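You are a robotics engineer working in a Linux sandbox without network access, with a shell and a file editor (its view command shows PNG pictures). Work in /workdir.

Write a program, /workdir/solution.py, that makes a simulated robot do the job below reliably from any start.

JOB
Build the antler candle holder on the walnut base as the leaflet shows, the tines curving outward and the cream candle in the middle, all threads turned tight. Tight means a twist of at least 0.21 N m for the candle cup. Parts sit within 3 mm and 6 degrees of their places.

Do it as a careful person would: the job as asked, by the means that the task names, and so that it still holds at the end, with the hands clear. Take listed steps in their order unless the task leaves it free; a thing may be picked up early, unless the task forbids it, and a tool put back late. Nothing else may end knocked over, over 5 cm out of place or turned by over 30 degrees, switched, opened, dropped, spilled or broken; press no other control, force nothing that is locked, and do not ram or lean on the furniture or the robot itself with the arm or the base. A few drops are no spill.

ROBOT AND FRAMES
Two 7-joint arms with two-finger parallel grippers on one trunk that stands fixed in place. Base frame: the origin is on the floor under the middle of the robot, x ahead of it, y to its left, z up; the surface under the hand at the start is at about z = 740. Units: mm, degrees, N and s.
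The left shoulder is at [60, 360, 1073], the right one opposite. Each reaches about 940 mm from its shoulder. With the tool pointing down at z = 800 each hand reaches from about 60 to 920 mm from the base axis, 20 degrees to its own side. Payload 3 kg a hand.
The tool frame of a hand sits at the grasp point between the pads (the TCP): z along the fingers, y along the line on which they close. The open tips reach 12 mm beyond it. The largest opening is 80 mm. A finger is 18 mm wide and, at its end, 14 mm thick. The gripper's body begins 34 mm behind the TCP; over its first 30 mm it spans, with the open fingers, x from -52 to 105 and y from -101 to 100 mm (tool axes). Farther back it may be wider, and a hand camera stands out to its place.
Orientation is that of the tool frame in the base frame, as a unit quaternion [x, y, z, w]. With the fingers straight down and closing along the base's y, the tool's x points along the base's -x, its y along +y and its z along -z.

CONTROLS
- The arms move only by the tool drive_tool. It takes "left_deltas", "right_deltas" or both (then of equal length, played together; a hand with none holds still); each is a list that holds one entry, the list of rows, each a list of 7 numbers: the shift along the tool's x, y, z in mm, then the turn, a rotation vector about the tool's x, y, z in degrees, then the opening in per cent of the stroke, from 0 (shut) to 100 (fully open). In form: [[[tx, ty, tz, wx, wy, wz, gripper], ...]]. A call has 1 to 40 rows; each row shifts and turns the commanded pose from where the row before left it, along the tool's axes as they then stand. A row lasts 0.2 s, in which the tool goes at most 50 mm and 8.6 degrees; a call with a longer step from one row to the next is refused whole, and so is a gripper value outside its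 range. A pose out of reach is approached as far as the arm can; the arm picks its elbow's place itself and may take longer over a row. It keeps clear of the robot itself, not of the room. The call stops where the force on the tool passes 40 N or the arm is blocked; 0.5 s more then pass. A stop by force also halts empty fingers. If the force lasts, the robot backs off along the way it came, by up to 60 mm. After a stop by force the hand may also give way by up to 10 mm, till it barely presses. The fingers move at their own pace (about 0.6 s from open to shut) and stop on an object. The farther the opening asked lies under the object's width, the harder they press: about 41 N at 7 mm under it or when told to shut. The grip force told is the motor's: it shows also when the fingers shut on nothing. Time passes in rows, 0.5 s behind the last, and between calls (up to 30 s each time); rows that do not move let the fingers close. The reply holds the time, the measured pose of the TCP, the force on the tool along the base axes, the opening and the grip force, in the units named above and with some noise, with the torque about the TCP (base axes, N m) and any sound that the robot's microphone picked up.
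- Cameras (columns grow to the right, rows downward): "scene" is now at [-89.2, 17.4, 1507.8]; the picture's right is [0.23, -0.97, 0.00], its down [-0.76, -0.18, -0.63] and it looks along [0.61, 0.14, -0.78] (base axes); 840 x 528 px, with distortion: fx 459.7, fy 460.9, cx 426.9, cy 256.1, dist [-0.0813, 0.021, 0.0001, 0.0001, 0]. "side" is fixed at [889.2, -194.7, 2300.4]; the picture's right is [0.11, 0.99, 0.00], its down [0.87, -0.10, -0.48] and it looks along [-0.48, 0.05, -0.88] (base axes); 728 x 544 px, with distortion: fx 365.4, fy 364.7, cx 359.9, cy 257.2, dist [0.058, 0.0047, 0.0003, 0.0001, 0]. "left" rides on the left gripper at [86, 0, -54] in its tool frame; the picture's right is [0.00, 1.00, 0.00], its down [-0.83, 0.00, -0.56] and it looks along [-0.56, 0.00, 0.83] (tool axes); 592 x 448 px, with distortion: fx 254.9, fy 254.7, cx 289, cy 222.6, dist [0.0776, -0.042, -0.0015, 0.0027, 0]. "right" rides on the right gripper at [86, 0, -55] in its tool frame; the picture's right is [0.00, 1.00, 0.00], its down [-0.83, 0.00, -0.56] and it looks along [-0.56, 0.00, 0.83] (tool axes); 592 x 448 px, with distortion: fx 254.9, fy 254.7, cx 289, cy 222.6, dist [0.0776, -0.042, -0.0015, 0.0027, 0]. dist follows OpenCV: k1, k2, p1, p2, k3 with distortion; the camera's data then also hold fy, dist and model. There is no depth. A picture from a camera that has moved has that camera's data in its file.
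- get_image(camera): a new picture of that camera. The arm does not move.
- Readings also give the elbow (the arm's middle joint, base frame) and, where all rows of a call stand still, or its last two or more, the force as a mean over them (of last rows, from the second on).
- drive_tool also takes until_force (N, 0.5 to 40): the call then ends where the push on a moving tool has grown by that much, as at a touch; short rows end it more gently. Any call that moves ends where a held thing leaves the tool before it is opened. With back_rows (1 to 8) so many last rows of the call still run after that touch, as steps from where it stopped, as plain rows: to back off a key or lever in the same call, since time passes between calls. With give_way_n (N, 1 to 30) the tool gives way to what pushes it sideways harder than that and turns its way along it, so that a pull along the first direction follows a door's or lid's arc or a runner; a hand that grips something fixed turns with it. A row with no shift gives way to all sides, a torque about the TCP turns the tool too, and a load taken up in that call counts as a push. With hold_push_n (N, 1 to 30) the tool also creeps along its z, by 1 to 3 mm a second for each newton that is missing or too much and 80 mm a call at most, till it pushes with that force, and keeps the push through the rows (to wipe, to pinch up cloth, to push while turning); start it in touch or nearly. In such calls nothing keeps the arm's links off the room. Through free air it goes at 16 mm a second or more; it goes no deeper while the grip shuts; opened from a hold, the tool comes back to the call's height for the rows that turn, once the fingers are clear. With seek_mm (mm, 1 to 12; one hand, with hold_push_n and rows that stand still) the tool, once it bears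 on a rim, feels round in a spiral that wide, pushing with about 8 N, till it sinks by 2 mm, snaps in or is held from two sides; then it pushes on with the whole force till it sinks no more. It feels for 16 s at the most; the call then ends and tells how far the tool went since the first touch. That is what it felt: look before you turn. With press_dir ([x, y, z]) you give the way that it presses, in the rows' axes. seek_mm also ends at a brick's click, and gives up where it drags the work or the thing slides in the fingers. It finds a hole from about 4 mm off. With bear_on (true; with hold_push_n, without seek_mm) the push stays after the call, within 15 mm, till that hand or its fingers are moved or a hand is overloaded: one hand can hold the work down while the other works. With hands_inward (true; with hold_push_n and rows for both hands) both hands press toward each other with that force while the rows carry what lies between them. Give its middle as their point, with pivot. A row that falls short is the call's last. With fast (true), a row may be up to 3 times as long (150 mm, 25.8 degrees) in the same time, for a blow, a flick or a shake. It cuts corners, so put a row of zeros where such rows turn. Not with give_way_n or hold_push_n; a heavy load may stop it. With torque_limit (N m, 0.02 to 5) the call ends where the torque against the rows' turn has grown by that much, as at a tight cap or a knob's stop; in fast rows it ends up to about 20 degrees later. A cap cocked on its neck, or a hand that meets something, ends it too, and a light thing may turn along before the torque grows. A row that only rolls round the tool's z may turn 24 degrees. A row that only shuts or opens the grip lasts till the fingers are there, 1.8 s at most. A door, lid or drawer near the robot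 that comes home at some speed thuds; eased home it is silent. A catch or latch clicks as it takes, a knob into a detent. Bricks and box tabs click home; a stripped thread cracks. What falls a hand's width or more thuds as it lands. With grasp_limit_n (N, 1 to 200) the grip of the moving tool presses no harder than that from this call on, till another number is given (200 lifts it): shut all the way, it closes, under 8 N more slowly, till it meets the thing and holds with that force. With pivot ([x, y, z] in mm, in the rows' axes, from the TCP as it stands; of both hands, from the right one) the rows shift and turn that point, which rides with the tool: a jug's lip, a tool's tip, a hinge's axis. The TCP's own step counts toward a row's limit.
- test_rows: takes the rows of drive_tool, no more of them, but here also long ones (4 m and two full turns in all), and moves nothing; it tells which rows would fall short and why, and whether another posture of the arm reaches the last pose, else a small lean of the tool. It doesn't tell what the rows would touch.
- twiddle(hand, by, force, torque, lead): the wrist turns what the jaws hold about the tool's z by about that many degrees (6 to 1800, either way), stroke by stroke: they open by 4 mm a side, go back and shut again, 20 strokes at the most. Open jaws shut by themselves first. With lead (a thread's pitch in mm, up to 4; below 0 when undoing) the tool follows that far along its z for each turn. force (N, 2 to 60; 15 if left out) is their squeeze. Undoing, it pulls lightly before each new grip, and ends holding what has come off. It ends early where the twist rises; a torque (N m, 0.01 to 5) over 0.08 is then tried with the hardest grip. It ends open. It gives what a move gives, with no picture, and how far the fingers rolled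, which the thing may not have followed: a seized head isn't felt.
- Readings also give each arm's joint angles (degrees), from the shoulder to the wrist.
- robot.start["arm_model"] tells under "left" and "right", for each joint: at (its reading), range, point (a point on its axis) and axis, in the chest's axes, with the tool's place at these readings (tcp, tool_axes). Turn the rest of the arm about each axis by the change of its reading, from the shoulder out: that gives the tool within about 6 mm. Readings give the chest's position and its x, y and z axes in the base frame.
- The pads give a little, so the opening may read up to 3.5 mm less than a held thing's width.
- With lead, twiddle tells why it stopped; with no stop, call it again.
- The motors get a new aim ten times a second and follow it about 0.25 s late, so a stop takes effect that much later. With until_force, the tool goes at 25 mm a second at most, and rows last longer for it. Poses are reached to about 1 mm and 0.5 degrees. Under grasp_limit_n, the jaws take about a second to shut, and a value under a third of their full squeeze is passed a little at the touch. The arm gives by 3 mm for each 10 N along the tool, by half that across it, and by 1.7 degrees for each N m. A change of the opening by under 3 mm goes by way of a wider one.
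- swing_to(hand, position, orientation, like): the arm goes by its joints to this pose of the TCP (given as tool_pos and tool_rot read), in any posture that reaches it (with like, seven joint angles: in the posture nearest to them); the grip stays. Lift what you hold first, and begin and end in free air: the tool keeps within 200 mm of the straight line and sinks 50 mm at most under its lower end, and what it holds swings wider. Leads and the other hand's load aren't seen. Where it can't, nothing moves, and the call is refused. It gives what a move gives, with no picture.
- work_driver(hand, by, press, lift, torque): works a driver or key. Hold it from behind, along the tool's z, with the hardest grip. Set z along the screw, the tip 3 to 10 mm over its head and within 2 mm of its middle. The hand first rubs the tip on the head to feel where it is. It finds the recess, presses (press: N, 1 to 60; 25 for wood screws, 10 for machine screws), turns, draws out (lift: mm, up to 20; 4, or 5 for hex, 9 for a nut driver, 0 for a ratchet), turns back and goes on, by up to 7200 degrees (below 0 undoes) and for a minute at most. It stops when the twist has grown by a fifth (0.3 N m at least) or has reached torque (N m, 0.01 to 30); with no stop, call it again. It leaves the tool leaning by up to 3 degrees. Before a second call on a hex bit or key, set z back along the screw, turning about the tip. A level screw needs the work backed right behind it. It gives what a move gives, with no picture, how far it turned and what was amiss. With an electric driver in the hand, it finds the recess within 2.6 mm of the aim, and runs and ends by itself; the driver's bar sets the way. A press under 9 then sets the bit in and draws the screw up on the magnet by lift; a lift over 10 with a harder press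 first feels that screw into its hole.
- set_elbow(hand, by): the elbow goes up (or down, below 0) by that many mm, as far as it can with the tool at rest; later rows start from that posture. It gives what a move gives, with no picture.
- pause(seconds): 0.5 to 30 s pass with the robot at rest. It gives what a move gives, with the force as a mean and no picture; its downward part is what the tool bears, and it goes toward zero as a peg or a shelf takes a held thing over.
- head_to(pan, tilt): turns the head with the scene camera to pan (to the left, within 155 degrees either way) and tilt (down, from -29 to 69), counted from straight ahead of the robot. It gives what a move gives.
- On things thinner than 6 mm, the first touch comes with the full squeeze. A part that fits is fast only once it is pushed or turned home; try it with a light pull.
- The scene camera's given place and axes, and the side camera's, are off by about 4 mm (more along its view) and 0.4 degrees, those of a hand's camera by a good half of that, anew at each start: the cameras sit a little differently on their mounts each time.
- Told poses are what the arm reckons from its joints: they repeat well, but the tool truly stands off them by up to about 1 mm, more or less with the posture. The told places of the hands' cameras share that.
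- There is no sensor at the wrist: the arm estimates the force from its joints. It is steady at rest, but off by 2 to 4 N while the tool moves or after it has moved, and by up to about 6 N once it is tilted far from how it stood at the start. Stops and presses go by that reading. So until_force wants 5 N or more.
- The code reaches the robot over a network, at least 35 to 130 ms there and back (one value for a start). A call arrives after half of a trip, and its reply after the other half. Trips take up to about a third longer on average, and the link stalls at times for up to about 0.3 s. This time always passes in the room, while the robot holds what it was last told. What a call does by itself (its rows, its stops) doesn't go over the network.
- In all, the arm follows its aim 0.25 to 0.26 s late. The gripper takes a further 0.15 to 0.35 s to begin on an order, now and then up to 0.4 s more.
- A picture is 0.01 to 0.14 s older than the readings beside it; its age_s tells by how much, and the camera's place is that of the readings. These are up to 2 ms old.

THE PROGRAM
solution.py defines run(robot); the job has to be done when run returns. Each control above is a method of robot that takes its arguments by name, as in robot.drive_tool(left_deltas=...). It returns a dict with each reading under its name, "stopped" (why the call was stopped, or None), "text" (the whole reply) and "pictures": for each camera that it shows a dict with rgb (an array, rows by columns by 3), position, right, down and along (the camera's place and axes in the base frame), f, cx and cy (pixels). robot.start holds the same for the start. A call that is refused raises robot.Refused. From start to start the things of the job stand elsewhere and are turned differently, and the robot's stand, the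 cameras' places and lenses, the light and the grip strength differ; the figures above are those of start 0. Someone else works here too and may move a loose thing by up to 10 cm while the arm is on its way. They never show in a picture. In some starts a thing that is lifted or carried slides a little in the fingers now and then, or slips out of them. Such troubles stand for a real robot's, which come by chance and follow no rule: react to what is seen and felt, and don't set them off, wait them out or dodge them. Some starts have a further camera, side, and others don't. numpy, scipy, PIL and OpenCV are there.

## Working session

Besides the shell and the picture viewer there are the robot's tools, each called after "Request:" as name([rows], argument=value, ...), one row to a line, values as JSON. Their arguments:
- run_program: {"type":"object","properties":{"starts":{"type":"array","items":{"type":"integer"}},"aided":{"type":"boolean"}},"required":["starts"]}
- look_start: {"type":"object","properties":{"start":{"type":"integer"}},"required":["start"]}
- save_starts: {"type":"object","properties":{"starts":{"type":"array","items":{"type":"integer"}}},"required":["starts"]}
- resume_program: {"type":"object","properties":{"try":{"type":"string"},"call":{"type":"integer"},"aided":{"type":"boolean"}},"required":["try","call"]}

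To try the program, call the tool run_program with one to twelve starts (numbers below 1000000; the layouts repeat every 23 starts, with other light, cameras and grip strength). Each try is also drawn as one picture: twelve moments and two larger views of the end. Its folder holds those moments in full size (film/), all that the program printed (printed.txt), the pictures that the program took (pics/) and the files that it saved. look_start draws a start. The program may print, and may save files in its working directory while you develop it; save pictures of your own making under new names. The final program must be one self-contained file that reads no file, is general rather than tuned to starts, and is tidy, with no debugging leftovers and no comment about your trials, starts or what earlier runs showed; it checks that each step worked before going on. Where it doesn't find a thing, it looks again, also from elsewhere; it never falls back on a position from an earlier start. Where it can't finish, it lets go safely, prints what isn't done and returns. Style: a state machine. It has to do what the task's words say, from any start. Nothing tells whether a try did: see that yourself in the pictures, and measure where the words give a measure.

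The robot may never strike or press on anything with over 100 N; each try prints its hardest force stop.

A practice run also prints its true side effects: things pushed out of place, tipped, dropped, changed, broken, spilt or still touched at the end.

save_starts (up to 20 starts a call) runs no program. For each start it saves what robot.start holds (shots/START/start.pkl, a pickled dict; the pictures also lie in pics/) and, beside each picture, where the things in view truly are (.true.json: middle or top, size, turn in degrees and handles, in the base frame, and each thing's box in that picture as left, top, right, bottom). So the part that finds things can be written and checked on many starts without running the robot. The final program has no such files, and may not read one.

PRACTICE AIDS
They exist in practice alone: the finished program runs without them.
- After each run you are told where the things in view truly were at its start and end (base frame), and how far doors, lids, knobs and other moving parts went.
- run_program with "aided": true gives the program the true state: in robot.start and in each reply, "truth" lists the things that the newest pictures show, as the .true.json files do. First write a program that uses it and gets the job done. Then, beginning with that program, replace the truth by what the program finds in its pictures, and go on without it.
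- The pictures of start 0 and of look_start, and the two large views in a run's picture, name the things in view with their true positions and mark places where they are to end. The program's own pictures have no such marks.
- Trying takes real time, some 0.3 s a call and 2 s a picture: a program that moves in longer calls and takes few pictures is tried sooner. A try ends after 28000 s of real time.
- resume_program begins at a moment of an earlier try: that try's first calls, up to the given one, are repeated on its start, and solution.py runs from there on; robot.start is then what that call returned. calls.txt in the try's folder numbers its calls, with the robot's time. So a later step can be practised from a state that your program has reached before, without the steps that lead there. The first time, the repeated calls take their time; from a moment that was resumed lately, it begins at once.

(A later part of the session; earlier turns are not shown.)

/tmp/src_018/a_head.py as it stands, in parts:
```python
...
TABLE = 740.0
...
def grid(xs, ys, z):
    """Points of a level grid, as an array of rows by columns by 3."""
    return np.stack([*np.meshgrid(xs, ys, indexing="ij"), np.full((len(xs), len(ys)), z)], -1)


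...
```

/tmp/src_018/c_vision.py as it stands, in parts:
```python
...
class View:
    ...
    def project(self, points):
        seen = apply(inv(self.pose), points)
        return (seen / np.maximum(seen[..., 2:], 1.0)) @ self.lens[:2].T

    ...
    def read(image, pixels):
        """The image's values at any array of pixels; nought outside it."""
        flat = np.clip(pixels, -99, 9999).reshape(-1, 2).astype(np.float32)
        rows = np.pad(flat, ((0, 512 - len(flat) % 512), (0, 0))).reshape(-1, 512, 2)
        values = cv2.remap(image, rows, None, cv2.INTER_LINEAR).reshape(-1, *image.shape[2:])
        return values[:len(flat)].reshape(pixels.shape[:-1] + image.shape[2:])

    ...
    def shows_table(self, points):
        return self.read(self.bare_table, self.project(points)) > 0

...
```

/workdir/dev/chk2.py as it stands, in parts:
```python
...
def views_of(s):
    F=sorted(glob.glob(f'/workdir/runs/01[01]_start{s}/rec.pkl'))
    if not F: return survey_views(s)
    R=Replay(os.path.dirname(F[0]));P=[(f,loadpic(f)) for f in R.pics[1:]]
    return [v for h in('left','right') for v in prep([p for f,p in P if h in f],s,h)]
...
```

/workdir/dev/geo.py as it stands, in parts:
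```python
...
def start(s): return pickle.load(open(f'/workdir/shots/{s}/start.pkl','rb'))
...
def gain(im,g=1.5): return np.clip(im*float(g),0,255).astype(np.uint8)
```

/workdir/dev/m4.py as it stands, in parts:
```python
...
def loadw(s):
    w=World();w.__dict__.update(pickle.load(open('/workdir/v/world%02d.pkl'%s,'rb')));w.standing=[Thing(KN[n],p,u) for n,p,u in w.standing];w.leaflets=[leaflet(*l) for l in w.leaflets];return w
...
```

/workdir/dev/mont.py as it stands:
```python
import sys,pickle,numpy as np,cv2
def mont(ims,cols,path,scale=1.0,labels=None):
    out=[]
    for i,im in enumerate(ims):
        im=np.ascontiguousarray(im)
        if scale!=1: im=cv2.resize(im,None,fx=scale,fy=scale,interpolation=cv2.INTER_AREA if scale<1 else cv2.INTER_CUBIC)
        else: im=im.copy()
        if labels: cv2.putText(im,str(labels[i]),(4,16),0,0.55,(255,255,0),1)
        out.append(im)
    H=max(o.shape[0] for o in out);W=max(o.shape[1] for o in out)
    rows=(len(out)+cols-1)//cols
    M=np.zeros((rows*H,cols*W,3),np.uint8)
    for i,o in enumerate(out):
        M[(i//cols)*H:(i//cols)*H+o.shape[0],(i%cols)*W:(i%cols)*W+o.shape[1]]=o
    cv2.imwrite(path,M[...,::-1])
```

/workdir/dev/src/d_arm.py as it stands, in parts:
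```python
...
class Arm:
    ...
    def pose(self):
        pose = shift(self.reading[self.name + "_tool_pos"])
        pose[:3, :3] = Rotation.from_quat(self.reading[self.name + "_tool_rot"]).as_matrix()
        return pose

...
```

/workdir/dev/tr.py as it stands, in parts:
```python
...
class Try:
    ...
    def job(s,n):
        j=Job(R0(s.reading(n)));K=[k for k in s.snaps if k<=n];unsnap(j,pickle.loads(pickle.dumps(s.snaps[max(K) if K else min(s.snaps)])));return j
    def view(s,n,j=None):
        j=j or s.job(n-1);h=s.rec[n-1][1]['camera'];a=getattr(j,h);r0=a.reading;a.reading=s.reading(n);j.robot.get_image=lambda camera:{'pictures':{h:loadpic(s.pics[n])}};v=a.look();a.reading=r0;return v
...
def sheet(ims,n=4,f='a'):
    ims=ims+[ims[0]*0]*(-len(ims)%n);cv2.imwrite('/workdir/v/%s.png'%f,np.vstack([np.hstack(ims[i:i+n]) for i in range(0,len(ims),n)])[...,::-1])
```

```bash
cd /workdir; sed -n 301,600p dev/src/g_job.py; cat dev/t_full.py; cat dev/tap.py
```

```text
        self.left.calibrate([first])
        self.world.chart([self.left.develop(first)])
        views = []
        for arm, snapshots in self.sweep().items():
            arm.calibrate(snapshots)
            views += [arm.develop(snapshot) for snapshot in snapshots]
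        self.world.chart(views)
        self.take_in(views, usual_rests)
        return State.CHOOSE

    def survey(self):
        """Looks over the whole table again."""
        self.park_both()
        views = [arm.develop(snapshot) for arm, snapshots in self.sweep().items() for snapshot in snapshots]
        self.take_in(views, fallen_rests)
        return State.CHOOSE

    def choose(self):
        """Decides which part is taken next, by which arm and how."""
        if not self.seats or self.attempts_left <= 0:
            return State.FINISH
        if not self.views:
            return State.SURVEY
        self.attempts_left -= 1
        for ways, most in self.ways_to(self.world.of_kind(self.seats[0].kind)):
            choice, cost = self.best_of(ways)
            if cost < most:
                self.arm, self.purpose, self.grasp = choice
                return State.NUDGE if self.purpose is State.NUDGE else State.PICK
        return State.SEEK

    def seek(self):
        """Takes a close look where a part seems out of reach, or where a missing one may be."""
        world, kind = self.world, self.seats[0].kind
        if kind not in self.to_inspect:
            suspects = [thing for confidence, thing in world.suspects(kind, self.views, odd_rests)
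                        if confidence > 0.25 and world.is_new(thing)] if world.missing(kind) else []
            self.to_inspect[kind] = suspects[:2] + world.of_kind(kind) + suspects[2:]
        if self.to_inspect[kind]:
            thing, *later = self.to_inspect[kind]
            self.to_inspect[kind] = [other for other in later if norm(other.heart - thing.heart) > 45]
            world.standing = [other for other in world.standing if other is not thing]
            self.look_for(kind, thing.heart, self.left if thing.heart[1] > 0 else self.right)
            return State.CHOOSE
        self.attempts_left -= 3
        raise Setback(f"no {kind.name} is to be had")

    def reach_for(self, grasp):
        """Looks at the chosen part from close by and feels the fingers down to it."""
        arm, thing = self.arm, grasp.thing
        self.failed_poses.append(grasp.pose)
        self.park(self.other(arm))
        self.travel(arm, shift(grasp.back) @ grasp.pose, max(grasp.opening, 30.0))
        if locate(thing, [arm.look()], FLAT_LEEWAY, self.world.besides(thing)) < 0.45:
            self.world.standing.remove(thing)
            raise Setback(f"the {thing.kind.name} is not where it was")
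        arm.opening = grasp.opening
        arm.go(shift(0.8 * grasp.back) @ grasp.pose)
        if arm.feel(origin(grasp.pose) - origin(arm.pose), force=9.0, pace=5.0) > 4:
            raise Setback(f"the fingers met something on the way to the {thing.kind.name}")

    def nudge(self):
        """Pushes a part that can't be gripped where it is to where there is more room."""
        arm, nudge, kind = self.arm, self.grasp, self.grasp.thing.kind
        self.reach_for(nudge)
        self.world.standing.remove(nudge.thing)
        arm.feel(nudge.way, force=9.0, pace=5.0)
        arm.go(shift(nudge.back - 3 * unit(nudge.way)) @ arm.aim)
        if not self.look_for(kind, nudge.thing.heart + 0.7 * nudge.way, arm):
            raise Setback(f"the {kind.name} is not where it was pushed")
        return State.CHOOSE

    def pick(self):
        """Grips the chosen part and lifts it."""
        arm, grasp = self.arm, self.grasp
        self.reach_for(grasp)
        arm.grip(grasp.squared(arm.pose), grasp.width)
        self.world.standing.remove(grasp.thing)
        lift = [shift((CANDLE_DEPTH + 4) * Z) @ arm.aim] if grasp.thing.sunk > -np.inf else []
        arm.go(*lift, shift(grasp.back) @ arm.aim)
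        self.failed_poses.pop()
        return self.purpose

    def set_down(self):
        """Leaves the held part on a free place of the table."""
        arm = self.left if self.left.held else self.right
        kind, grasp = arm.held.kind, self.best_place(arm)
        if grasp is None:
            raise Setback(f"there is no free place for the {kind.name}")
        self.failed_poses.append(grasp.pose)
        self.park(self.other(arm))
        self.travel(arm, shift((80 if kind is TINE else 50) * Z) @ grasp.pose)
        arm.feel(origin(grasp.pose - arm.pose) - Z, force=6.0)
        arm.let_go(min(OPEN, grasp.opening))
        arm.go(shift(grasp.back) @ arm.aim)
        self.failed_poses.pop()
        if not self.look_for(kind, grasp.thing.heart, arm):
            raise Setback(f"the {kind.name} is not where it was left")
        return State.CHOOSE

    def hand_over(self):
        """The right hand holds its tine up and the left one takes it by the tip."""
        left, right = self.left, self.right
        meeting = self.best_meeting()
        if meeting is None:
            raise Setback("the hands have no room to meet")
        offer, take = meeting
        self.travel(right, offer)
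        tine = right.load
        fingers = [apply(right.pose, piece) for piece in hand_pieces(right.width)[1:]]
        obstacles, views = self.obstacles(left), []
        ready = tine.pose @ take.hold @ shift(-LOOK_BACK * Z)
        aside, _ = cheapest([(0.1 * abs(abs(spin) - 90) + 5 * pose[:3, 0] @ -offer[:3, 2], pose)
                             for spin in (90, -90, 60, -60) for pose in [ready @ turn(spin * Z)]],
                            lambda pose: obstacles.cost([(pose, OPEN)]))
        for pose in ([] if aside is None else [aside]) + [ready]:
            self.travel(left, pose, OPEN)
            view = left.look()
            eye = origin(view.pose)
            view.open = view.open_past([p for p in fingers if norm(p.mean(0) - eye) < norm(origin(offer) - eye)])
            views.insert(0, view)
        slips = ([shift(slide * X) for slide in (0, 5, -5, 10)] + [turn(pivot * Y) for pivot in (-10, 10, -25, -45)]
                 + [turn(roll * X) for roll in (30, -30, 60, -60, 90, -90)])
        agreement, seen = best_fit([right.held.moved(right.pose @ slip) for slip in slips], views,
                                   (3, 3, 3, 0.5, 3, 2), frame=right.pose, reach=8.0, slack=0.4)
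        if agreement < 0.22:
            raise Setback("the tine has shifted in the right hand")
        if norm(seen.cloud - tine.cloud, axis=1).max() > 12:
            right.held = seen.moved(inv(right.pose))
            raise Setback("the tine has turned in the right hand")
        goal = seen.pose @ take.hold
        left.jaws(take.opening)
        left.settle(goal @ shift(-40 * Z))
        if left.feel(origin(goal) - origin(left.pose), force=9.0, pace=5.0) > 3:
            raise Setback("the left hand met something on the way to the tine")
        left.grip(seen, take.width)
        right.let_go(40)
        right.go(right.aim @ shift(-70 * Z))
        return State.MOUNT

    def mount(self):
        """Lines the held part up with its seat and feels it in."""
        arm, seat = self.left, self.seats[0]
        self.park(self.right)
        opening = min(OPEN, arm.width + 14)
        goal, _ = self.best_mounting(arm.held, opening)
        if goal is None:
            raise Setback(f"the seat of the {seat.kind.name} is out of reach")
        place = inv(self.world.base.pose) @ goal @ arm.held.pose
        self.travel(arm, shift((seat.depth + 25) * Z) @ goal)
        view = arm.look()
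        self.gauge(arm, view)
        self.find_base(view, self.world.base.heart, [arm.load])
        goal = self.world.base.pose @ place @ inv(arm.held.pose)
        stop = THREAD_LENGTH if seat.kind is CUP else drop_height(seat, arm.held)
        force, pace = (6.0, 1.5) if seat.kind is TINE else (8.0, 3.0)
        for poke in POKES:
            aside = unit(goal[:2, :2].T).T @ poke
            arm.settle(shift((*aside, seat.depth + 5)) @ goal)
            arm.feel((stop - seat.depth - 8) * Z, force, pace)
            entered = seat.depth - (arm.pose - goal)[2, 3]
            if entered > np.clip(0.6 * (seat.depth - stop), 3, 10):
                break
            arm.go(shift((max(0, entered) + 4) * Z) @ arm.aim)
        else:
            raise Setback(f"the {seat.kind.name} does not find its seat")
        if seat.kind is CUP:
            return State.SCREW
        if seat.kind is not CROWN:
            arm.feel((goal - arm.pose)[2, 3] * Z - 7 * Z, force=18.0, pace=3.0)
            if abs(arm.pose - goal)[2, 3] > 5:
                raise Setback(f"the {seat.kind.name} does not go home")
        arm.let_go(opening)
        return State.CHECK

    def screw(self):
        """Runs the cup down with a light grip, which slips at the bottom, and then tightens it."""
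        arm = self.left
        opening = arm.width + 11
        arm.let_go(opening)
        first = arm.roll_range.mean() - STROKE / 2
        arm.roll_by(first - arm.roll)
        for stroke in range(1, 14):
            arm.jaws(0.0, grasp_limit_n=LIGHT_GRIP)
            if abs(arm.width - CUP.width) > 4:
                raise Setback("the cup is not on its stud")
            arm.roll_by(STROKE, lead=THREAD_PITCH)
            arm.jaws(opening)
            if stroke * STROKE < 360 * THREAD_LENGTH / THREAD_PITCH + 90:
                arm.roll_by(-STROKE)
                continue
            arm.roll_by(-STROKE / 2)
            arm.tighten(FULL_TWIST)
            if arm.tighten(PROOF_TWIST):
                return State.CHECK
            arm.roll_by(first - arm.roll, lead=3 * THREAD_PITCH)
        raise Setback("the cup does not come tight")

    def check(self):
        """Backs off and sees that the part is in its seat."""
        arm, world, seat = self.left, self.world, self.seats[0]
        last_hold = arm.aim
        arm.go(last_hold @ shift(-45 * Z))
        world.built.append(Thing(seat.kind, seat.pose, seat.depth if seat.kind in (RED, CREAM) else 0.0))
        try:
            agreement, seen = self.see_mounted(arm.look())
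            if agreement < 0.5:
                for view in self.close_views(arm, seen.heart, 1):
                    agreement, seen = max((agreement, seen), self.see_mounted(view), key=lambda pair: pair[0])
        finally:
            part = world.built.pop()
        if agreement < 0.3:
            raise Setback(f"the {seat.kind.name} is not in its seat")
        place = world.base.pose @ seat.pose
        askew = heading((inv(place) @ seen.pose)[:3, 0])
        if seat.kind is TINE and abs(askew) > MOST_ASKEW and self.attempts_left > 0:
            self.grasp = Grasp(Thing(TINE, place @ turn(askew * Z)), inv(place) @ last_hold, arm.held_width, 14)
            return State.STRAIGHTEN
        world.built.append(part)
        self.seats.pop(0)
        self.attempts_left = ATTEMPTS_A_STEP
        return State.CHOOSE

    def straighten(self):
        """Turns a tine in its hole till it curves straight outward."""
        arm, grasp = self.left, self.grasp
        self.attempts_left -= 4
        self.travel(arm, grasp.pose @ shift(-70 * Z), grasp.opening)
        arm.settle(grasp.pose @ shift(-45 * Z))
        arm.feel(origin(grasp.pose - arm.pose))
        arm.grip(grasp.thing, grasp.width)
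        arm.go(self.world.base.pose @ self.seats[0].pose @ grasp.hold)
        arm.let_go(grasp.opening)
        return State.CHECK

    def recover(self):
        """Gets the hands clear and empty after a setback; the table is then looked over afresh."""
        if self.attempts_left < -3:
            return State.FINISH
        self.views = []
        for arm in sorted((self.left, self.right), key=lambda arm: arm.way_out is None):
            obstacles = self.obstacles(arm)
            if arm.way_out is not None:
                arm.go(shift(arm.way_out - origin(arm.aim)) @ arm.aim)
            elif obstacles.gap(arm.aim, arm.width, True) + 5 < obstacles.gap(shift(45 * Z) @ arm.aim, arm.width, True):
                arm.go(shift(45 * Z) @ arm.aim)
        return State.SET_DOWN if self.left.held or self.right.held else State.CHOOSE

    def finish(self):
        """Tells what is not done, lowers what is still held and takes the hands clear."""
        print("Not done: " + ", ".join(seat.kind.name for seat in self.seats) if self.seats else "All done.")
        for arm in (self.right, self.left):
            if arm.held:
                arm.feel((TABLE - arm.pose[2, 3]) * Z)
                arm.let_go(min(OPEN, arm.width + 20))
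        self.park_both()
        return State.END


def run(robot):
    Job(robot).run()

import json,sys
KN={k.name:k for k in KIT}
def pack(t): return t and (t.kind.name,t.pose,t.sunk)
def unpack(t): return t and Thing(KN[t[0]],t[1],t[2])
def snap(j,state):
    w=dict(j.world.__dict__);w['standing']=[pack(t) for t in w['standing']];w['built']=[pack(t) for t in w['built']]
    w['leaflets']=[(t.kind.corners[:,0].min(),j.world.back,(t.kind.corners[:,1].min(),t.kind.corners[:,1].max())) for t in w['leaflets']];w['places']=w['places'] if w['places'] is None else w['places'][[0,-1],[0,-1]]
    return dict(w=w,n=len(j.seats),state=state,arms=[(a.mount,a.table_tone,a.camera_offsets[:],pack(a.held),a.held_width,a.opening,a.aim) for a in(j.left,j.right)])
def unsnap(j,S):
    w=j.world;w.__dict__.update(S['w']);w.standing=[unpack(t) for t in w.standing];w.built=[unpack(t) for t in w.built];w.leaflets=[leaflet(*l) for l in w.leaflets]
    a,b=w.places;w.places=grid(np.arange(a[0],b[0]+1,CELL),np.arange(a[1],b[1]+1,CELL),TABLE)
    j.seats=j.seats[len(j.seats)-S['n']:]
    for a,x in zip((j.left,j.right),S['arms']): a.mount,a.table_tone,a.camera_offsets,h,a.held_width,a.opening,a.aim=x;a.held=unpack(h)
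def spy(name):
    f=globals()[name]
    def g(thing,*a,**k):
        p=thing.pose.copy();h=thing.heart;r=f(thing,*a,**k)
        if sys._getframe(1).f_code.co_name not in('search','locate','best_fit','<genexpr>'): log('   ',name,thing.kind.name,'%.2f'%r,'at',thing.heart,'moved',thing.heart-h,'turn',turn_of(thing.pose@inv(p)))
        return r
    globals()[name]=g
spy('fit');spy('locate')
_bf=best_fit
def best_fit(G,*a,**k):
    p=G[0].pose.copy();h=G[0].heart;r,t=_bf(G,*a,**k);log('    best',t.kind.name,'#%d %.2f'%(G.index(t),r),'moved',t.heart-h,'turn',turn_of(t.pose@inv(p)));return r,t
SB=[]
class Quit(BaseException):pass
def run(robot):
    cfg=json.load(open('/workdir/dev/cfg.json'));S=None
    if 'arm_model' not in robot.start or robot.start['t']>0:
        st,rec=pickle.load(open(cfg['from']+'/rec.pkl','rb'));S=pickle.load(open(cfg['from']+'/snaps.pkl','rb'))[cfg['call']]
    robot=Tap(robot)
    if S: robot.start=robot.last={**st,**[r for n,k,r in rec[:cfg['call']] if n!='get_image'][-1]};robot.n=cfg['call'];robot.rec=rec[:cfg['call']]
    j=Job(robot);snaps={};t00=time.time()
    if cfg.get('only'): j.seats=[s for i,s in enumerate(j.seats) if i in cfg['only']]
    if S: unsnap(j,S);j.views=[None]*(S['state']!='SEEK');j.wake=lambda:State[S['state']]
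    def wrap_state(name):
        f=getattr(j,name)
        def g():
            log('==',name,'left',len(j.seats),j.seats[0].kind.name if j.seats else '','call',robot.n,'real %.0f'%(time.time()-t00))
            if name in('choose','mount','hand_over','screw','finish','seek','recover','set_down','inspect'): snaps[robot.n]=snap(j,name.upper())
            if name=='recover' and len(SB)>=cfg.get('most',99) or time.time()-t00>cfg.get('real',3600) or os.path.exists('/workdir/dev/STOP'): raise Quit
            try: nx=f()
            except Exception as e: log('!!',repr(e));SB.append(e);print('call',robot.n,end=' ');raise
            if name=='choose' and nx.name in('PICK','DRAG'):
                g=j.grasp;log('    chose',g.thing.kind.name,g.thing.heart,j.arm.name,j.purpose.name,'lean %.0f open %.0f'%(angle(g.pose[:3,2],-Z),g.opening))
            return nx
        setattr(j,name,g)
    for s in State:
        if s is not State.END: wrap_state(s.name.lower())
    try: j.run()
    except Quit: print('quit, left',len(j.seats))
    except Exception: print(traceback.format_exc()[-900:])
    print('real %.0f'%(time.time()-t00))
    pickle.dump((robot.start if not S else st,robot.rec),open('rec.pkl','wb'));pickle.dump(snaps,open('snaps.pkl','wb'))

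# ===== development wrapper
import pickle,time,traceback,os
np.set_printoptions(suppress=True,precision=1,linewidth=200)
def log(*a):
    with open('log.txt','a') as f: print(*a,file=f)
class Tap:
    def __init__(s,robot): s._r=robot;s.start=robot.start;s.Refused=robot.Refused;s.n=0;s.rec=[];s.truth=None;s.t=0;s.last=robot.start
    def __getattr__(s,name):
        if name.startswith('_'): raise AttributeError(name)
        def call(**k):
            try: r=getattr(s._r,name)(**k)
            except s.Refused as e: log('!! refused',name,str(e)[:300]);raise
            s.n+=1;s.rec.append((name,k,{a:b for a,b in r.items() if a!='pictures'}))
            if name=='get_image': s.truth=r.get('truth');log(s.n,'pic',k['camera']);return r
            s.t=r['t'];s.last=r
            extra=[l[:110] for l in r['text'].split('\n') if not l.startswith(('left_','right_','left joints','right joints','chest','head','t:','stops so'))]
            for h in('left','right'):
                if h+'_deltas' in k or k.get('hand')==h or (name=='pause' and h=='left'):
                    log(s.n,h[0],name[:3],len(k.get(h+'_deltas',[[]])[0]),*['%s=%s'%(a[:9],b) for a,b in k.items() if 'deltas' not in a and name!='swing_to'],'t',r['t'],'p',np.array(r[h+'_tool_pos']),'F',np.round(r[h+'_contact_force']).astype(int),'Tz',r[h+'_torque'][2],'w',r[h+'_gripper_width'],round(r[h+'_gripper_force']),'q',*np.round(r[h+'_joint angles']).astype(int),'ey',round(r[h+'_elbow'][1]),*extra)
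            return r
        return call
```

```bash
cd /workdir; cat dev/hard.py; echo ------; cat dev/hard2.py; echo -----; cat dev/m4.py; echo -----; cat dev/chk2.py; echo ----; cat dev/m6.py; echo ----; cat dev/tr.py; echo; cat dev/ed.py; ls runs | head -80; ls v | head -80
```

```text
# the cramped parts of the layouts, with the other loose small parts gone as they would be by then
from m4 import *
from tr import sheet,why,R0
C=(TINE.corners.min(0)+TINE.corners.max(0))/2
H={'8':(8,610,526),'9':(9,723,499),'11':(11,677,619),'12':(12,727,525),'14':(14,703,529),'15a':(15,579,494),'15b':(15,777,471),'18':(18,743,482),'19':(19,803,616),'20':(20,712,518),'21':(21,898,568),'4':(4,902,417),'1':(1,906,-179),'6':(6,826,-160)}
def case(k):
    s,x,y=H[k];j=Job(R0(start(s)));j.world=w=loadw(s);c=np.array([x,y,748.]);kind=PAN if y<0 else TINE
    T=[t for t in w.of_kind(kind) if norm(t.heart-c)<25]
    if not T:
        V=views_of(s);near=best_views(c,V,w.things);M=[v.open_to(c,w.things) for v in near];S=[r.moved(shift((c-apply(r.pose,C))*(1,1,0))) for roll in (ON_ITS_BACK if s==20 else ON_ITS_SIDE) for r in laid(TINE,tine_lying(roll),range(0,360,10))]
        S.sort(key=lambda t:-likeness(t,near,M)[0][0]);r,t=best_fit(S[:4],near,FLAT_LEEWAY,w.things);print(k,'unseen; fit %.2f like %.2f off %.0f'%(r,likeness(t,near,M)[0][0],norm((apply(t.pose,C)-c)[:2])));T=[t];w.standing+=T;w.map_clutter(V)
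    w.standing=[t for t in w.standing if t is T[0] or t.kind in(BASE,RACK,RED,CREAM) or kind is PAN and t.kind in(CUP,TINE)]
    j.seats=j.seats[6 if kind is PAN else 13:];return j,T[0]
def draw(j,things,poses,c,N=300,half=130):
    im=np.zeros((N,N,3),np.uint8);px=lambda P:np.round(N/2-(np.atleast_2d(P)-c)[:,1::-1]*N/2/half).astype(np.int32)
    def dots(P,col):
        q=px(P);q=q[((q>=0)&(q<N)).all(1)];im[q[:,1],q[:,0]]=col
    dots(j.world.cloud(things[-1]),(160,160,160));k=px([0,j.world.edge+WALL_GAP,0])[0,0];cv2.line(im,(k,0),(k,N),(255,255,0))
    for t,col in zip(things,[(255,60,60),(255,180,0),(0,255,0),(0,255,255),(255,0,255)]):
        for P in t.pieces: cv2.polylines(im,[cv2.convexHull(px(P))],True,col)
    for p,op in poses:
        for b in hand_boxes(op)[[0,4,8]]: cv2.polylines(im,[cv2.convexHull(px(apply(p,box(*b.T))))],True,(80,120,255) if op==0 else (255,255,255))
    return im
if __name__=='__main__':
  ims=[]
  for k in sys.argv[2:]:
    j,t=case(k);w=j.world;things=[t];poses=[];o='';t0=time.time()
    for it in range(4):
        for n,(ways,most) in enumerate(j.ways_to([t])):
            ch,cost=j.best_of(ways)
            if cost<most or time.time()-t0>400:break
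        if not ch or ch[2].thing is not t: o+=' NONE(%d)'%n;break
        arm,purpose,g=ch;poses.append((g.pose,g.opening));o+=' | #%d %s %s cost %.0f lean %.0f'%(n,arm.name[0],purpose.name,cost,angle(g.pose[:3,2],-Z))
        if purpose is not State.NUDGE: o+=' open %.0f'%g.opening;break
        d=unit(g.way);h=min((h for h in handles(t) if h[1]@d>.999),key=lambda h:norm((h[0]-apply(g.pose,10*Z))[:2]))
        t2=list(pushed(t,h[0],d,w.room(t)))[:int(norm(g.way)/10)][-1][1];w.standing[w.standing.index(t)]=t=t2;things.append(t);o+=' way %s'%g.way[:2].round()
    print(k,'%.0fs'%(time.time()-t0),o,flush=True);ims.append(cv2.putText(draw(j,things,poses,things[0].heart),k,(250,25),0,.7,(255,255,0),2))
  sheet(ims,7,sys.argv[1])
------
from hard import *
from collections import Counter
def reason(ob,g):
    for i,(p,op) in enumerate(g.stations):
        c=apply(p,hand_corners(0))
        if c[-72:,2].min()<743:return 'table'
        if (c[:,:2]>ob.walls).any():return 'wall%d'%i
        st,b,r,L=ob.arm.posture(p)
        if ob.arm.strain(p)==np.inf:return ('stretch' if st>715 else 'roll/bend')+str(i)
        if ((ob.walls-L[:,:2]).min(1)-LIMB_RADII).min()<1.5:return 'limbwall%d'%i
        d,k=ob.tree.query(L);m=(d-LIMB_RADII).argmin()
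        if (d-LIMB_RADII)[m]<1.5:return 'limb%d@%s'%(i,(ob.points[k[m]]/50).round().astype(int)*50)
        if ob.gap(p,0)<1.5:
            own=apply(inv(p),ob.points[norm(ob.points-origin(p),axis=1)<200]);D=np.array([norm(own-own.clip(l,h),axis=1) for l,h in hand_boxes(op)]);bi,k=np.unravel_index(D.argmin(),D.shape)
            return '%s%d@%s'%('finger' if bi<8 else 'body',i,(apply(p,own[k])/50).round().astype(int)*50)
    return 'OK'
for k in sys.argv[1:]:
    j,t=case(k);arm=j.left if t.heart[1]>0 else j.right;ob=j.alone(arm,t);print('==',k,ob.walls,[(l.kind.corners.min(0)[:2],l.kind.corners.max(0)[1]) for l in j.world.leaflets])
    for push in itertools.islice(nudges(t,j.world,np.array([j.left.shoulder,j.right.shoulder])),0,12,4):
        print(push[0][1].way[:2].round(),np.mean([origin(g.pose) for c,g in push[::20]],0)[:2].round(),Counter(reason(ob,g) for c,g in push[::3]).most_common(7))
-----
from chk2 import *
KN={k.name:k for k in KIT}
def loadw(s):
    w=World();w.__dict__.update(pickle.load(open('/workdir/v/world%02d.pkl'%s,'rb')));w.standing=[Thing(KN[n],p,u) for n,p,u in w.standing];w.leaflets=[leaflet(*l) for l in w.leaflets];return w
if __name__=='__main__':
  R={}
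  for s in range(22):
    V=views_of(s);w=loadw(s)
    if s==17: w.standing.append(Thing(BASE,shift((597,196,740))@turn(6*Z)))
    if s==12: w.standing.append(Thing(CUP,shift((913,364,740))))
    if s==0: w.standing.append(Thing(RED,shift((923,380,740))))
    for t in w.standing:
        for v in best_views(t.heart,V,w.besides(t)):
            m=cv2.erode((v.open-v.open_past(t.pieces)),np.ones((9,9),np.uint8))&v.open_to(t.heart,w.besides(t))
            if m.sum()>8:
                q=np.percentile(v.tone[m>0],[15,50,85],axis=0);R.setdefault(t.kind.name,[]).append(q)
                if t is w.standing[-1] and s in(0,12,17): print(s,t.kind.name,q.T.ravel())
    if s in(0,12,17):
        t=w.standing[-1];near=best_views(t.heart,V,w.besides(t));print(fit(t,near,FLAT_LEEWAY,w.things),likeness(t,near,[v.open_to(t.heart,w.besides(t)) for v in near]))
    for v in V:
        G=w.places[w.green&~w.footprint(w.things,40)&(w.places[...,1]>w.edge-780)&(w.places[...,1]<w.edge-10)&(w.places[...,0]<800)];px=v.project(G);R.setdefault('table',[]).append(np.percentile(v.read(v.tone,px)[v.read(v.open,px)>0],[2,50,96],axis=0))
  for k,q in R.items():
    q=np.array(q);print(k,'a lo',np.percentile(q[:,0,0],[2,50]),'med',np.percentile(q[:,1,0],[0,50,100]),'hi',np.percentile(q[:,2,0],[50,98]),'| b lo',np.percentile(q[:,0,1],[2,50]),'med',np.percentile(q[:,1,1],[0,50,100]),'hi',np.percentile(q[:,2,1],[50,98]),'L',np.percentile(q[:,1,2],[2,50,98]))
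-----
import os;os.environ['OMP_NUM_THREADS']=os.environ['OPENBLAS_NUM_THREADS']='1'
from replay import *
from chk import plan_view
def views_of(s):
    F=sorted(glob.glob(f'/workdir/runs/01[01]_start{s}/rec.pkl'))
    if not F: return survey_views(s)
    R=Replay(os.path.dirname(F[0]));P=[(f,loadpic(f)) for f in R.pics[1:]]
    return [v for h in('left','right') for v in prep([p for f,p in P if h in f],s,h)]
if __name__=='__main__':
  for s in map(int,sys.argv[1:]):
    V=views_of(s);w=World();t0=time.time();w.chart(V);w.find_missing(V,usual_rests);w.map_clutter(V)
    T=truth(s);bad=[]
    for t in w.standing:
        ctr=apply(t.pose,(t.kind.corners.min(0)+t.kind.corners.max(0))/2);d=min([norm(ctr-x['centre']) for x in T if x['name'].endswith(t.kind.name.split()[-1])]+[999])
        if (d>6 and t.kind not in(CUP,RACK)) or t.conf<.7: bad.append('%s c%.2f e%.0f %s'%(t.kind.name,t.conf,d,t.heart.round()))
    print(s,'%.0fs'%(time.time()-t0),w.edge,bad,'MISSING',[k.name for k in KIT if w.missing(k)],flush=True)
    cv2.imwrite('v/plan%02d.png'%(s%23),plan_view(w,V)[...,::-1])
    w.leaflets=[(t.kind.corners[:,0].min(),w.back,(t.kind.corners[:,1].min(),t.kind.corners[:,1].max())) for t in w.leaflets]
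    w.standing=[(t.kind.name,t.pose,t.sunk) for t in w.standing];pickle.dump(w.__dict__,open('/workdir/v/world%02d.pkl'%s,'wb'))
----
# dry planning of a whole job on the saved worlds, with a robot that only keeps its poses
from m4 import *
import core
class Dry:
    class Refused(Exception):pass
    def __init__(s,st): s.start=st;s.r=dict(st,stopped=None);s.t=0
    def drive_tool(s,**k):
        s.r=dict(s.r);n=0
        for h in('left','right'):
            if h+'_deltas' in k:
                P=shift(s.r[h+'_tool_pos']);P[:3,:3]=Rotation.from_quat(s.r[h+'_tool_rot']).as_matrix();n=len(k[h+'_deltas'][0])
                for r in k[h+'_deltas'][0]:
                    assert norm(r[:3])<=50 and (norm(r[3:6])<=8.6 or norm(r[3:5])<1e-6),r
                    P=P@shift(r[:3])@turn(r[3:6])
                s.r[h+'_tool_pos']=origin(P);s.r[h+'_tool_rot']=Rotation.from_matrix(P[:3,:3]).as_quat();s.r[h+'_gripper_width']=r[6]*.8 or s.w[h]
        for h in('left','right'):
            if h+'_deltas' in k and n>1:
                a=getattr(j,h);a.reading=s.r;q=a.joints_for(a.pose,0,True);s.r[h+'_joint angles']=q
                if h=='left':s.ey=max(getattr(s,'ey',0),a.forward(q)[1][1]-j.world.edge+546)
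        if k.get('until_force')==18: s.r['left_tool_pos']=s.r['left_tool_pos']+7*Z;s.t+=1;return dict(s.r,stopped='x')
        s.t+=n*.2+.6;return s.r
    def swing_to(s,hand,position,orientation,like):
        s.t+=.7+abs(np.subtract(like,s.r[hand+'_joint angles'])).max()/40
        s.r=dict(s.r,**{hand+'_tool_pos':position,hand+'_tool_rot':orientation,hand+'_joint angles':like});return s.r
class FakeView:
    open=None;pose=np.eye(4)
    def open_past(s,p):pass
core.locate=lambda *a,**k:1;core.fit=lambda *a,**k:1
Arm.look=lambda s:FakeView();Job.gauge=Job.find_base=lambda *a:1
def scr(s): s.left.let_go(40);return State.CHECK
Job.screw=scr
_bp=Job.best_place
def bp(s,a): g=_bp(s,a);s.lastp=g and g.thing;return g
Job.best_place=bp
def lf(s,k,p,a): s.world.standing.append(s.grasp.thing.moved(shift(s.grasp.offsets[-1])) if s.purpose is State.DRAG else s.lastp);return True
Job.look_for=lf
for s in map(int,sys.argv[1:]):
    R=Dry(start(s));j=Job(R);j.world=w=loadw(s);R.w={};j.views=[1];o=[];t0=time.time();st=State.CHOOSE;T={}
    while st is not State.END:
        try:
            t1=time.time();nx=getattr(j,st.name.lower())();T[st.name[:4]]=T.get(st.name[:4],0)+time.time()-t1
            if nx in(State.PICK,State.DRAG):
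                g=j.grasp;R.w={'left':12,j.arm.name:g.width};lean=angle(g.pose[:3,2],-Z);gp=j.alone(j.arm,g.thing).gap(g.pose,g.opening)
                if j.purpose in(State.SET_DOWN,State.DRAG):o.append('%s%s:%s%s%s%s'%('DRAG'*(nx is State.DRAG)+'CLEAR'*(g.thing.kind is not j.seats[0].kind),g.thing.kind.name[:3],j.arm.name[0],'%.0f'%lean if lean>2 else '','o%.0f'%(g.opening-g.width) if g.play==7 else '','g%.0f'%gp if gp<6 else ''))
                if len(o)>14: break
            if nx is State.SEEK: o.append('NO %s %s'%(j.seats[0].kind.name,[t.heart[:2].round().tolist() for t in w.of_kind(j.seats[0].kind)]));j.seats.pop(0);nx=State.CHOOSE
            st=nx
        except Setback as e: o.append('FAIL %s %s %s'%(st.name,j.seats[0].kind.name,e));break
    print(s,'ey %.0f sim %.0f cpu %.0f'%(R.ey,R.t,time.time()-t0),{k:round(v) for k,v in T.items() if v>8},*o,flush=True)
----
# offline access to a recorded try
import os;os.environ['OMP_NUM_THREADS']=os.environ['OPENBLAS_NUM_THREADS']='1'
from core import *
import core
_s=open('/workdir/dev/t_full.py').read();exec(_s[:_s.index('def spy')])
class R0:
    class Refused(Exception):pass
    def __init__(s,st):s.start=st
class Try:
    def __init__(s,name):
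        s.f=sorted(glob.glob('/workdir/runs/'+name))[-1];s.start,s.rec=pickle.load(open(s.f+'/rec.pkl','rb'));s.snaps=pickle.load(open(s.f+'/snaps.pkl','rb'))
        P=sorted([f for f in glob.glob(s.f+'/pics/*.png') if '/000_' not in f],key=lambda f:int(os.path.basename(f).split('_')[0]))
        N=[i+1 for i,r in enumerate(s.rec) if r[0]=='get_image'];s.pics=dict(zip(N[::-1],P[::-1]))
    def reading(s,n): return {**s.start,**([{}]+[r for a,k,r in s.rec[:n] if a!='get_image'])[-1]}
    def job(s,n):
        j=Job(R0(s.reading(n)));K=[k for k in s.snaps if k<=n];unsnap(j,pickle.loads(pickle.dumps(s.snaps[max(K) if K else min(s.snaps)])));return j
    def view(s,n,j=None):
        j=j or s.job(n-1);h=s.rec[n-1][1]['camera'];a=getattr(j,h);r0=a.reading;a.reading=s.reading(n);j.robot.get_image=lambda camera:{'pictures':{h:loadpic(s.pics[n])}};v=a.look();a.reading=r0;return v
    def truth(s,n,name=''): return [t for t in s.rec[n-1][2].get('truth',[]) if name in t['name']]
    def next_pic(s,n): return min(k for k in s.pics if k>n)
def why(ob,p,op):
    c=apply(p,hand_corners(round(op)));st,b,r,L=ob.arm.posture(p)
    own=apply(inv(p),ob.points);D=np.array([norm(own-own.clip(l,h),axis=1) for l,h in hand_boxes(op)]);i,k=np.unravel_index(D.argmin(),D.shape)
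    return 'st %.0f bend %.0f roll %.0f | z %.1f body %.0f wall %.0f limbwall %.0f limb %.0f box%d %.0f %s'%(st,b,r,c[:,2].min()-740,c[-72:,2].min()-740,(ob.walls-c[:,:2]).min(),((ob.walls-L[:,:2]).min(1)-LIMB_RADII).min(),(ob.tree.query(L)[0]-LIMB_RADII).min(),i,D.min(),ob.points[k].round())
def sheet(ims,n=4,f='a'):
    ims=ims+[ims[0]*0]*(-len(ims)%n);cv2.imwrite('/workdir/v/%s.png'%f,np.vstack([np.hstack(ims[i:i+n]) for i in range(0,len(ims),n)])[...,::-1])

import glob
def sub(f,a,b):
    f=glob.glob('/workdir/dev/src/'+f+'*')[0] if len(f)==1 else f
    s=open(f).read();assert s.count(a)==1,(f,a,s.count(a));open(f,'w').write(s.replace(a,b))
def span(f,a,z,b):
    """replace from the text a up to (not including) the text z"""
    f=glob.glob('/workdir/dev/src/'+f+'*')[0] if len(f)==1 else f
    s=open(f).read();assert s.count(a)==1,(f,a,s.count(a));i=s.index(a);j=s.index(z,i+1) if z else len(s);open(f,'w').write(s[:i]+b+s[j:])
003_start0
004_start0
005_start0
006_start0
006_start20
006_start21
006_start4
006_start7
006_start8
007_start0
007_start23
007_start3
007_start46
008_start46
009_start46
010_start1
010_start2
010_start3
010_start5
011_start10
011_start11
011_start12
011_start13
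011_start14
011_start15
011_start16
011_start17
011_start18
011_start19
011_start6
011_start9
012_start2
012_start22
013_start10
013_start3
014_start13
014_start18
014_start2
014_start3
015_start3
016_start10
016_start13
016_start17
016_start2
016_start3
016_start5
017_start0
017_start20
017_start21
017_start22
017_start4
017_start7
017_start8
017_start9
018_start25
018_start26
018_start27
018_start30
018_start33
018_start36
018_start39
018_start45
a.png
b.png
list.txt
plan00.png
plan01.png
plan02.png
plan03.png
plan04.png
plan05.png
plan06.png
plan07.png
plan08.png
plan09.png
plan10.png
plan11.png
plan12.png
plan13.png
plan14.png
plan15.png
plan16.png
plan17.png
plan18.png
plan19.png
plan20.png
plan21.png
sc0.png
sc12.png
sc18.png
sc6.png
si0.png
si12.png
world00.pkl
world01.pkl
world02.pkl
world03.pkl
world04.pkl
world05.pkl
world06.pkl
world07.pkl
world08.pkl
world09.pkl
world10.pkl
world11.pkl
world12.pkl
world13.pkl
world14.pkl
world15.pkl
world16.pkl
world17.pkl
world18.pkl
world19.pkl
world20.pkl
world21.pkl
```

```bash
cd /workdir; ls shots | head -30; ls shots/8 shots/8/pics; cat dev/replay.py | head -60; cat dev/core.py; cat dev/p12.py
```

```text
0
1
10
11
12
13
14
15
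16
17
18
19
2
20
21
22
23
24
25
26
27
28
29
3
30
31
32
33
34
35
shots/8:
pics
start.pkl

shots/8/pics:
000_left.json
000_left.png
000_left.true.json
000_right.json
000_right.png
000_right.true.json
000_scene.json
000_scene.png
000_scene.true.json
000_side.json
000_side.png
000_side.true.json
from core import *
import os
class Replay:
    """Plays back the replies of a recorded try."""
    class Refused(Exception): pass
    def __init__(s,folder):
        s.f=folder;s.start,s.rec=pickle.load(open(folder+'/rec.pkl','rb'));s.n=0
        s.pics=sorted([f for f in glob.glob(folder+'/pics/*.png') if '/000_' not in f],key=lambda f:int(os.path.basename(f).split('_')[0]));s.k=0
    def __getattr__(s,name):
        if name.startswith('_'): raise AttributeError(name)
        def call(**k):
            nm,k0,r=s.rec[s.n];s.n+=1;assert nm==name,(s.n,nm,name)
            if name=='get_image': r=dict(r,pictures={k['camera']:loadpic(s.pics[s.k])});s.k+=1
            return r
        return call
# loads the program's sources for offline work
import sys,glob,pickle,json,time;sys.path.insert(0,'/workdir/dev')
for _f in sorted(glob.glob('/workdir/dev/src/*.py')): exec(compile(open(_f).read(),_f,'exec'))
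from geo import loadpic,start,truth,gain
from mont import mont
np.set_printoptions(suppress=True,precision=2,linewidth=170)
def table_tone0(views):
    t=np.vstack([v.read(v.tone,px)[v.read(v.open,px)>0] for v in views for px in [v.project(grid(np.arange(300,820,8.),np.arange(-300,500,8.),TABLE))]])[:,:2]
    m=np.median(t[t[:,0]<np.percentile(t[:,0],30)],0)
    for i in range(5): m=np.median(t[norm(t-m,axis=1)<.08],0)
    return m
def prep(pics,s,h,widths=None,calpics=None):
    d=start(s);v0=View(d['pictures'][h]);bias=origin(v0.pose@inv(CAMERA_MOUNT))-d[h+'_tool_pos']
    V=[View(p) for p in pics];C=[View(p) for p in calpics] if calpics else V[:8]
    e=mount_error(C,80);m=table_tone0(C)
    for i,v in enumerate(V):
        v.tool=shift(-bias)@v.pose@inv(CAMERA_MOUNT);v.pose=v.tool@shift(e)@CAMERA_MOUNT
        v.open=v.open_past([apply(v.tool,p) for p in hand_pieces(widths[i] if widths else 80)]);v.tone[...,:2]-=m
    return V
def survey_views(s,run='006'):
    S=pickle.load(open(f'/workdir/runs/{run}_start{s}/survey.pkl','rb'))
    return [v for h in('left','right') for v in prep([p for a,p,r in S if a==h],s,h)]
def zoom(v,things,c=None,half=45,N=320,edges=True,others=(),g=1.7):
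    c=things[0].heart if c is None else np.array(c,float);px=v.project(c);r=half*v.lens[0,0]/apply(inv(v.pose),c)[2];k=N/2/r
    M=np.array([[-k,0,N/2+k*px[0]],[0,-k,N/2+k*px[1]]]);im=gain(cv2.warpAffine(v.rgb*(.6+.4*v.open[...,None]),M,(N,N),flags=cv2.INTER_CUBIC),g)
    for t in things:
        P,n,o,cl,_=find_edges(t,v,v.open_to(t.heart,[x for x in others if x is not t]),2.)
        for p,nn,oo,c_ in zip(v.project(P),n,o,cl):
            q=M@np.r_[p,1];e=M@np.r_[p+nn*oo,1]
            if edges: cv2.line(im,tuple(q.round().astype(int)),tuple(e.round().astype(int)),(255,0,255),1)
            cv2.circle(im,tuple(q.round().astype(int)),1,(0,255,255) if c_>.6 else (60,60,255),-1)
    return im
from hard import *
COLOURS['clear']=((-.1,.22),(.09,.6))
for s in(1,6,3,12):
    w=loadw(s);V=views_of(s);c=np.array([735,w.edge-832,800.]);near=best_views(c,V,[]);o=[]
    for r in(25,26,27,28):
        for h in(120,125,130,135,140):
            t=Thing(Kind('tube',[('clear',lathe((r,0),(r,h)))],heart=40*Z,spacing=30),shift((*c[:2],740)));fit(t,near,FLAT_LEEWAY,reach=10.);o.append((round(fit(t,near,FLAT_LEEWAY),2),r,h,t))
    o.sort(key=lambda x:-x[0]);t=o[0][3];print(s,[x[:3] for x in o[:3]],origin(t.pose))
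    for v in near[:2]:
        m=cv2.erode(v.open-v.open_past(t.pieces),np.ones((7,7),np.uint8));print('   ',np.percentile(v.tone[m>0],[15,50,85],axis=0).T[:2].ravel())
# wall: truth-free, by the tube's place, which moves with the table
print([(s,loadw(s).edge) for s in range(22)])
ims=[]
for s in(8,12,20,11):
    w=loadw(s)
    for v in sorted(views_of(s),key=lambda v:-v.pose[1,3])[:3]:
        ys=np.arange(w.edge-15,w.edge+35,.25);G=grid(np.arange(v.pose[0,3]-120,v.pose[0,3]+120,2.),ys,740.);im=gain(v.read(v.rgb,v.project(G)),2.2);im[:10,60]=255;im[:5,20::40]=255;ims.append(cv2.putText(im,'%d %.0f'%(s,v.pose[1,3]-w.edge),(2,112),0,.4,(255,255,0)))
sheet(ims,6)
```

```bash
cd /workdir; cat > dev/q1.py <<'E'
from hard import *
print([(s,loadw(s).edge) for s in range(22)])
ims=[]
for s in(8,12,20,11):
    w=loadw(s)
    for v in sorted(views_of(s),key=lambda v:-v.pose[1,3])[:3]:
        ys=w.edge-15+np.arange(200)*.25;G=grid(v.pose[0,3]-120+np.arange(120)*2.,ys,740.);im=gain(v.read(v.rgb,v.project(G)),2.2);im[:10,60]=255;im[:5,20::40]=255;ims.append(cv2.putText(im,'%d %.0f'%(s,v.pose[1,3]-w.edge),(2,112),0,.4,(255,255,0)))
sheet(ims,6)
a=cv2.imread('v/a.png');b=np.hstack([cv2.resize(cv2.imread('shots/8/pics/000_scene.png'),(600,377)),cv2.resize(cv2.imread('shots/8/pics/000_side.png'),(600,448))[40:417]])
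cv2.imwrite('v/a.png',np.vstack([a,b]))
E
python dev/q1.py
```

```text
[(0, np.float64(542.5)), (1, np.float64(545.0)), (2, np.float64(542.5)), (3, np.float64(540.0)), (4, np.float64(542.5)), (5, np.float64(542.5)), (6, np.float64(592.5)), (7, np.float64(592.5)), (8, np.float64(542.5)), (9, np.float64(542.5)), (10, np.float64(595.0)), (11, np.float64(640.0)), (12, np.float64(542.5)), (13, np.float64(545.0)), (14, np.float64(547.5)), (15, np.float64(542.5)), (16, np.float64(542.5)), (17, np.float64(592.5)), (18, np.float64(542.5)), (19, np.float64(740.0)), (20, np.float64(540.0)), (21, np.float64(645.0))]
```

View /workdir/v/a.png

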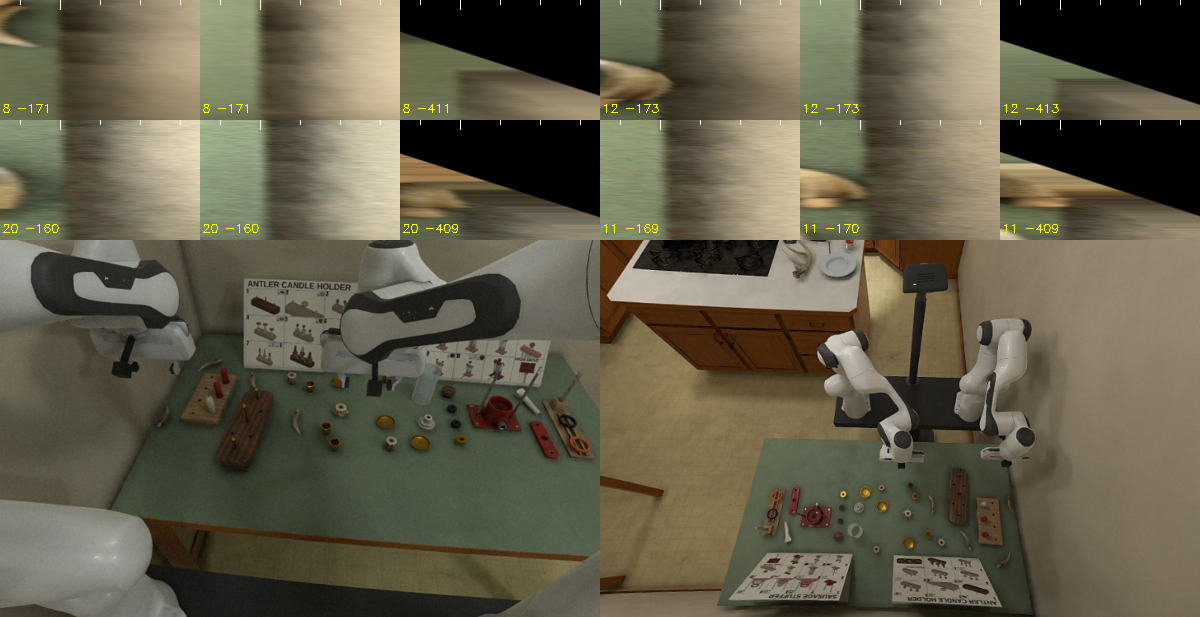

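```bash
cd /workdir; cat > dev/q2.py <<'E'
from tr import *
for f in sorted(glob.glob('runs/01[678]_start*')):
    T=Try(os.path.basename(f));n=min(T.snaps);j=T.job(n);w=j.world
    V=[T.view(k,j) for k in sorted(T.pics) if k<=n][1:]
    o=[]
    for v in sorted(V,key=lambda v:-v.pose[1,3])[:3]:
        ys=w.edge+np.arange(-10,10,.25);S=v.shows_table(grid(v.pose[0,3]+np.arange(-100,100,2.),ys,TABLE)).mean(0)
        o.append('%.0f: %.1f'%(v.pose[1,3]-w.edge,(ys[S>S.max()/2].max()-521)%50+521))
    print(os.path.basename(f),w.edge,o,[ (t['name'],t.get('top'),t.get('size')) for t in T.start['truth'] if 'table' in t['name'] or 'wall' in t['name']][:2])
E
python dev/q2.py; grep -n -i "wall" -r dev/*.py | grep -v hard | head; grep -il "wall" runs/*/printed.txt | head
```

```text
016_start10 595.0 ['-44: 542.0', '-45: 541.8', '-175: 543.5'] []
016_start13 545.0 ['-47: 544.2', '-47: 543.8', '-174: 544.5'] []
016_start17 592.5 ['-44: 543.5', '-45: 543.0', '-169: 543.5'] []
016_start2 542.5 ['-48: 544.0', '-49: 544.2', '-172: 541.8'] []
016_start3 545.0 ['-51: 544.2', '-51: 544.0', '-173: 540.8'] []
016_start5 542.5 ['-43: 542.0', '-44: 542.5', '-172: 542.0'] []
017_start0 542.5 ['-47: 542.5', '-48: 542.8', '-174: 542.2'] []
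017_start20 542.5 ['-49: 543.0', '-49: 542.2', '-173: 540.0'] []
017_start21 645.0 ['-44: 542.5', '-45: 543.5', '-173: 544.5'] []
017_start22 592.5 ['-44: 543.8', '-44: 543.8', '-170: 542.5'] []
017_start4 542.5 ['-50: 542.2', '-51: 541.8', '-173: 541.5'] []
017_start7 592.5 ['-43: 543.8', '-43: 543.8', '-169: 543.0'] []
017_start8 542.5 ['-48: 543.0', '-48: 543.8', '-172: 541.8'] []
017_start9 545.0 ['-51: 543.2', '-52: 544.0', '-174: 542.0'] []
018_start25 545.0 ['-46: 544.5', '-46: 545.5', '-170: 545.5'] []
018_start26 542.5 ['-50: 543.8', '-50: 543.5', '-174: 539.8'] []
018_start27 542.5 ['-42: 544.0', '-43: 543.8', '-171: 543.0'] []
018_start30 595.0 ['-46: 542.2', '-46: 541.5', '-171: 544.5'] []
018_start33 592.5 ['-41: 542.8', '-42: 542.8', '-168: 544.2'] []
018_start36 545.0 ['-49: 544.5', '-50: 544.2', '-172: 544.0'] []
018_start39 542.5 ['-45: 543.5', '-45: 543.2', '-171: 543.5'] []
018_start45 595.0 ['-49: 543.5', '-49: 544.0', '-171: 543.5'] []
dev/e4.py:9:def wall(start):
dev/e4.py:19:    x=X(robot);w=wall(robot.start);print('wall',w,time.time()%10000)
dev/p12.py:11:# wall: truth-free, by the tube's place, which moves with the table
dev/q2.py:9:    print(os.path.basename(f),w.edge,o,[ (t['name'],t.get('top'),t.get('size')) for t in T.start['truth'] if 'table' in t['name'] or 'wall' in t['name']][:2])
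dev/tr.py:24:    return 'st %.0f bend %.0f roll %.0f | z %.1f body %.0f wall %.0f limbwall %.0f limb %.0f box%d %.0f %s'%(st,b,r,c[:,2].min()-740,c[-72:,2].min()-740,(ob.walls-c[:,:2]).min(),((ob.walls-L[:,:2]).min(1)-LIMB_RADII).min(),(ob.tree.query(L)[0]-LIMB_RADII).min(),i,D.min(),ob.points[k].round())
dev/why.py:7:    return 'st %.0f bend %.0f roll %.0f | z %.1f body %.0f wall %.0f limbwall %.0f limb %.0f box%d %.0f %s'%(st,b,r,c[:,2].min()-740,c[-72:,2].min()-740,(ob.walls-c[:,:2]).min(),((ob.walls-L[:,:2]).min(1)-LIMB_RADII).min(),(ob.tree.query(L)[0]-LIMB_RADII).min(),i,D.min(),ob.points[k].round())
runs/006_start0/printed.txt
runs/006_start20/printed.txt
runs/006_start21/printed.txt
runs/006_start4/printed.txt
runs/006_start7/printed.txt
runs/006_start8/printed.txt
```

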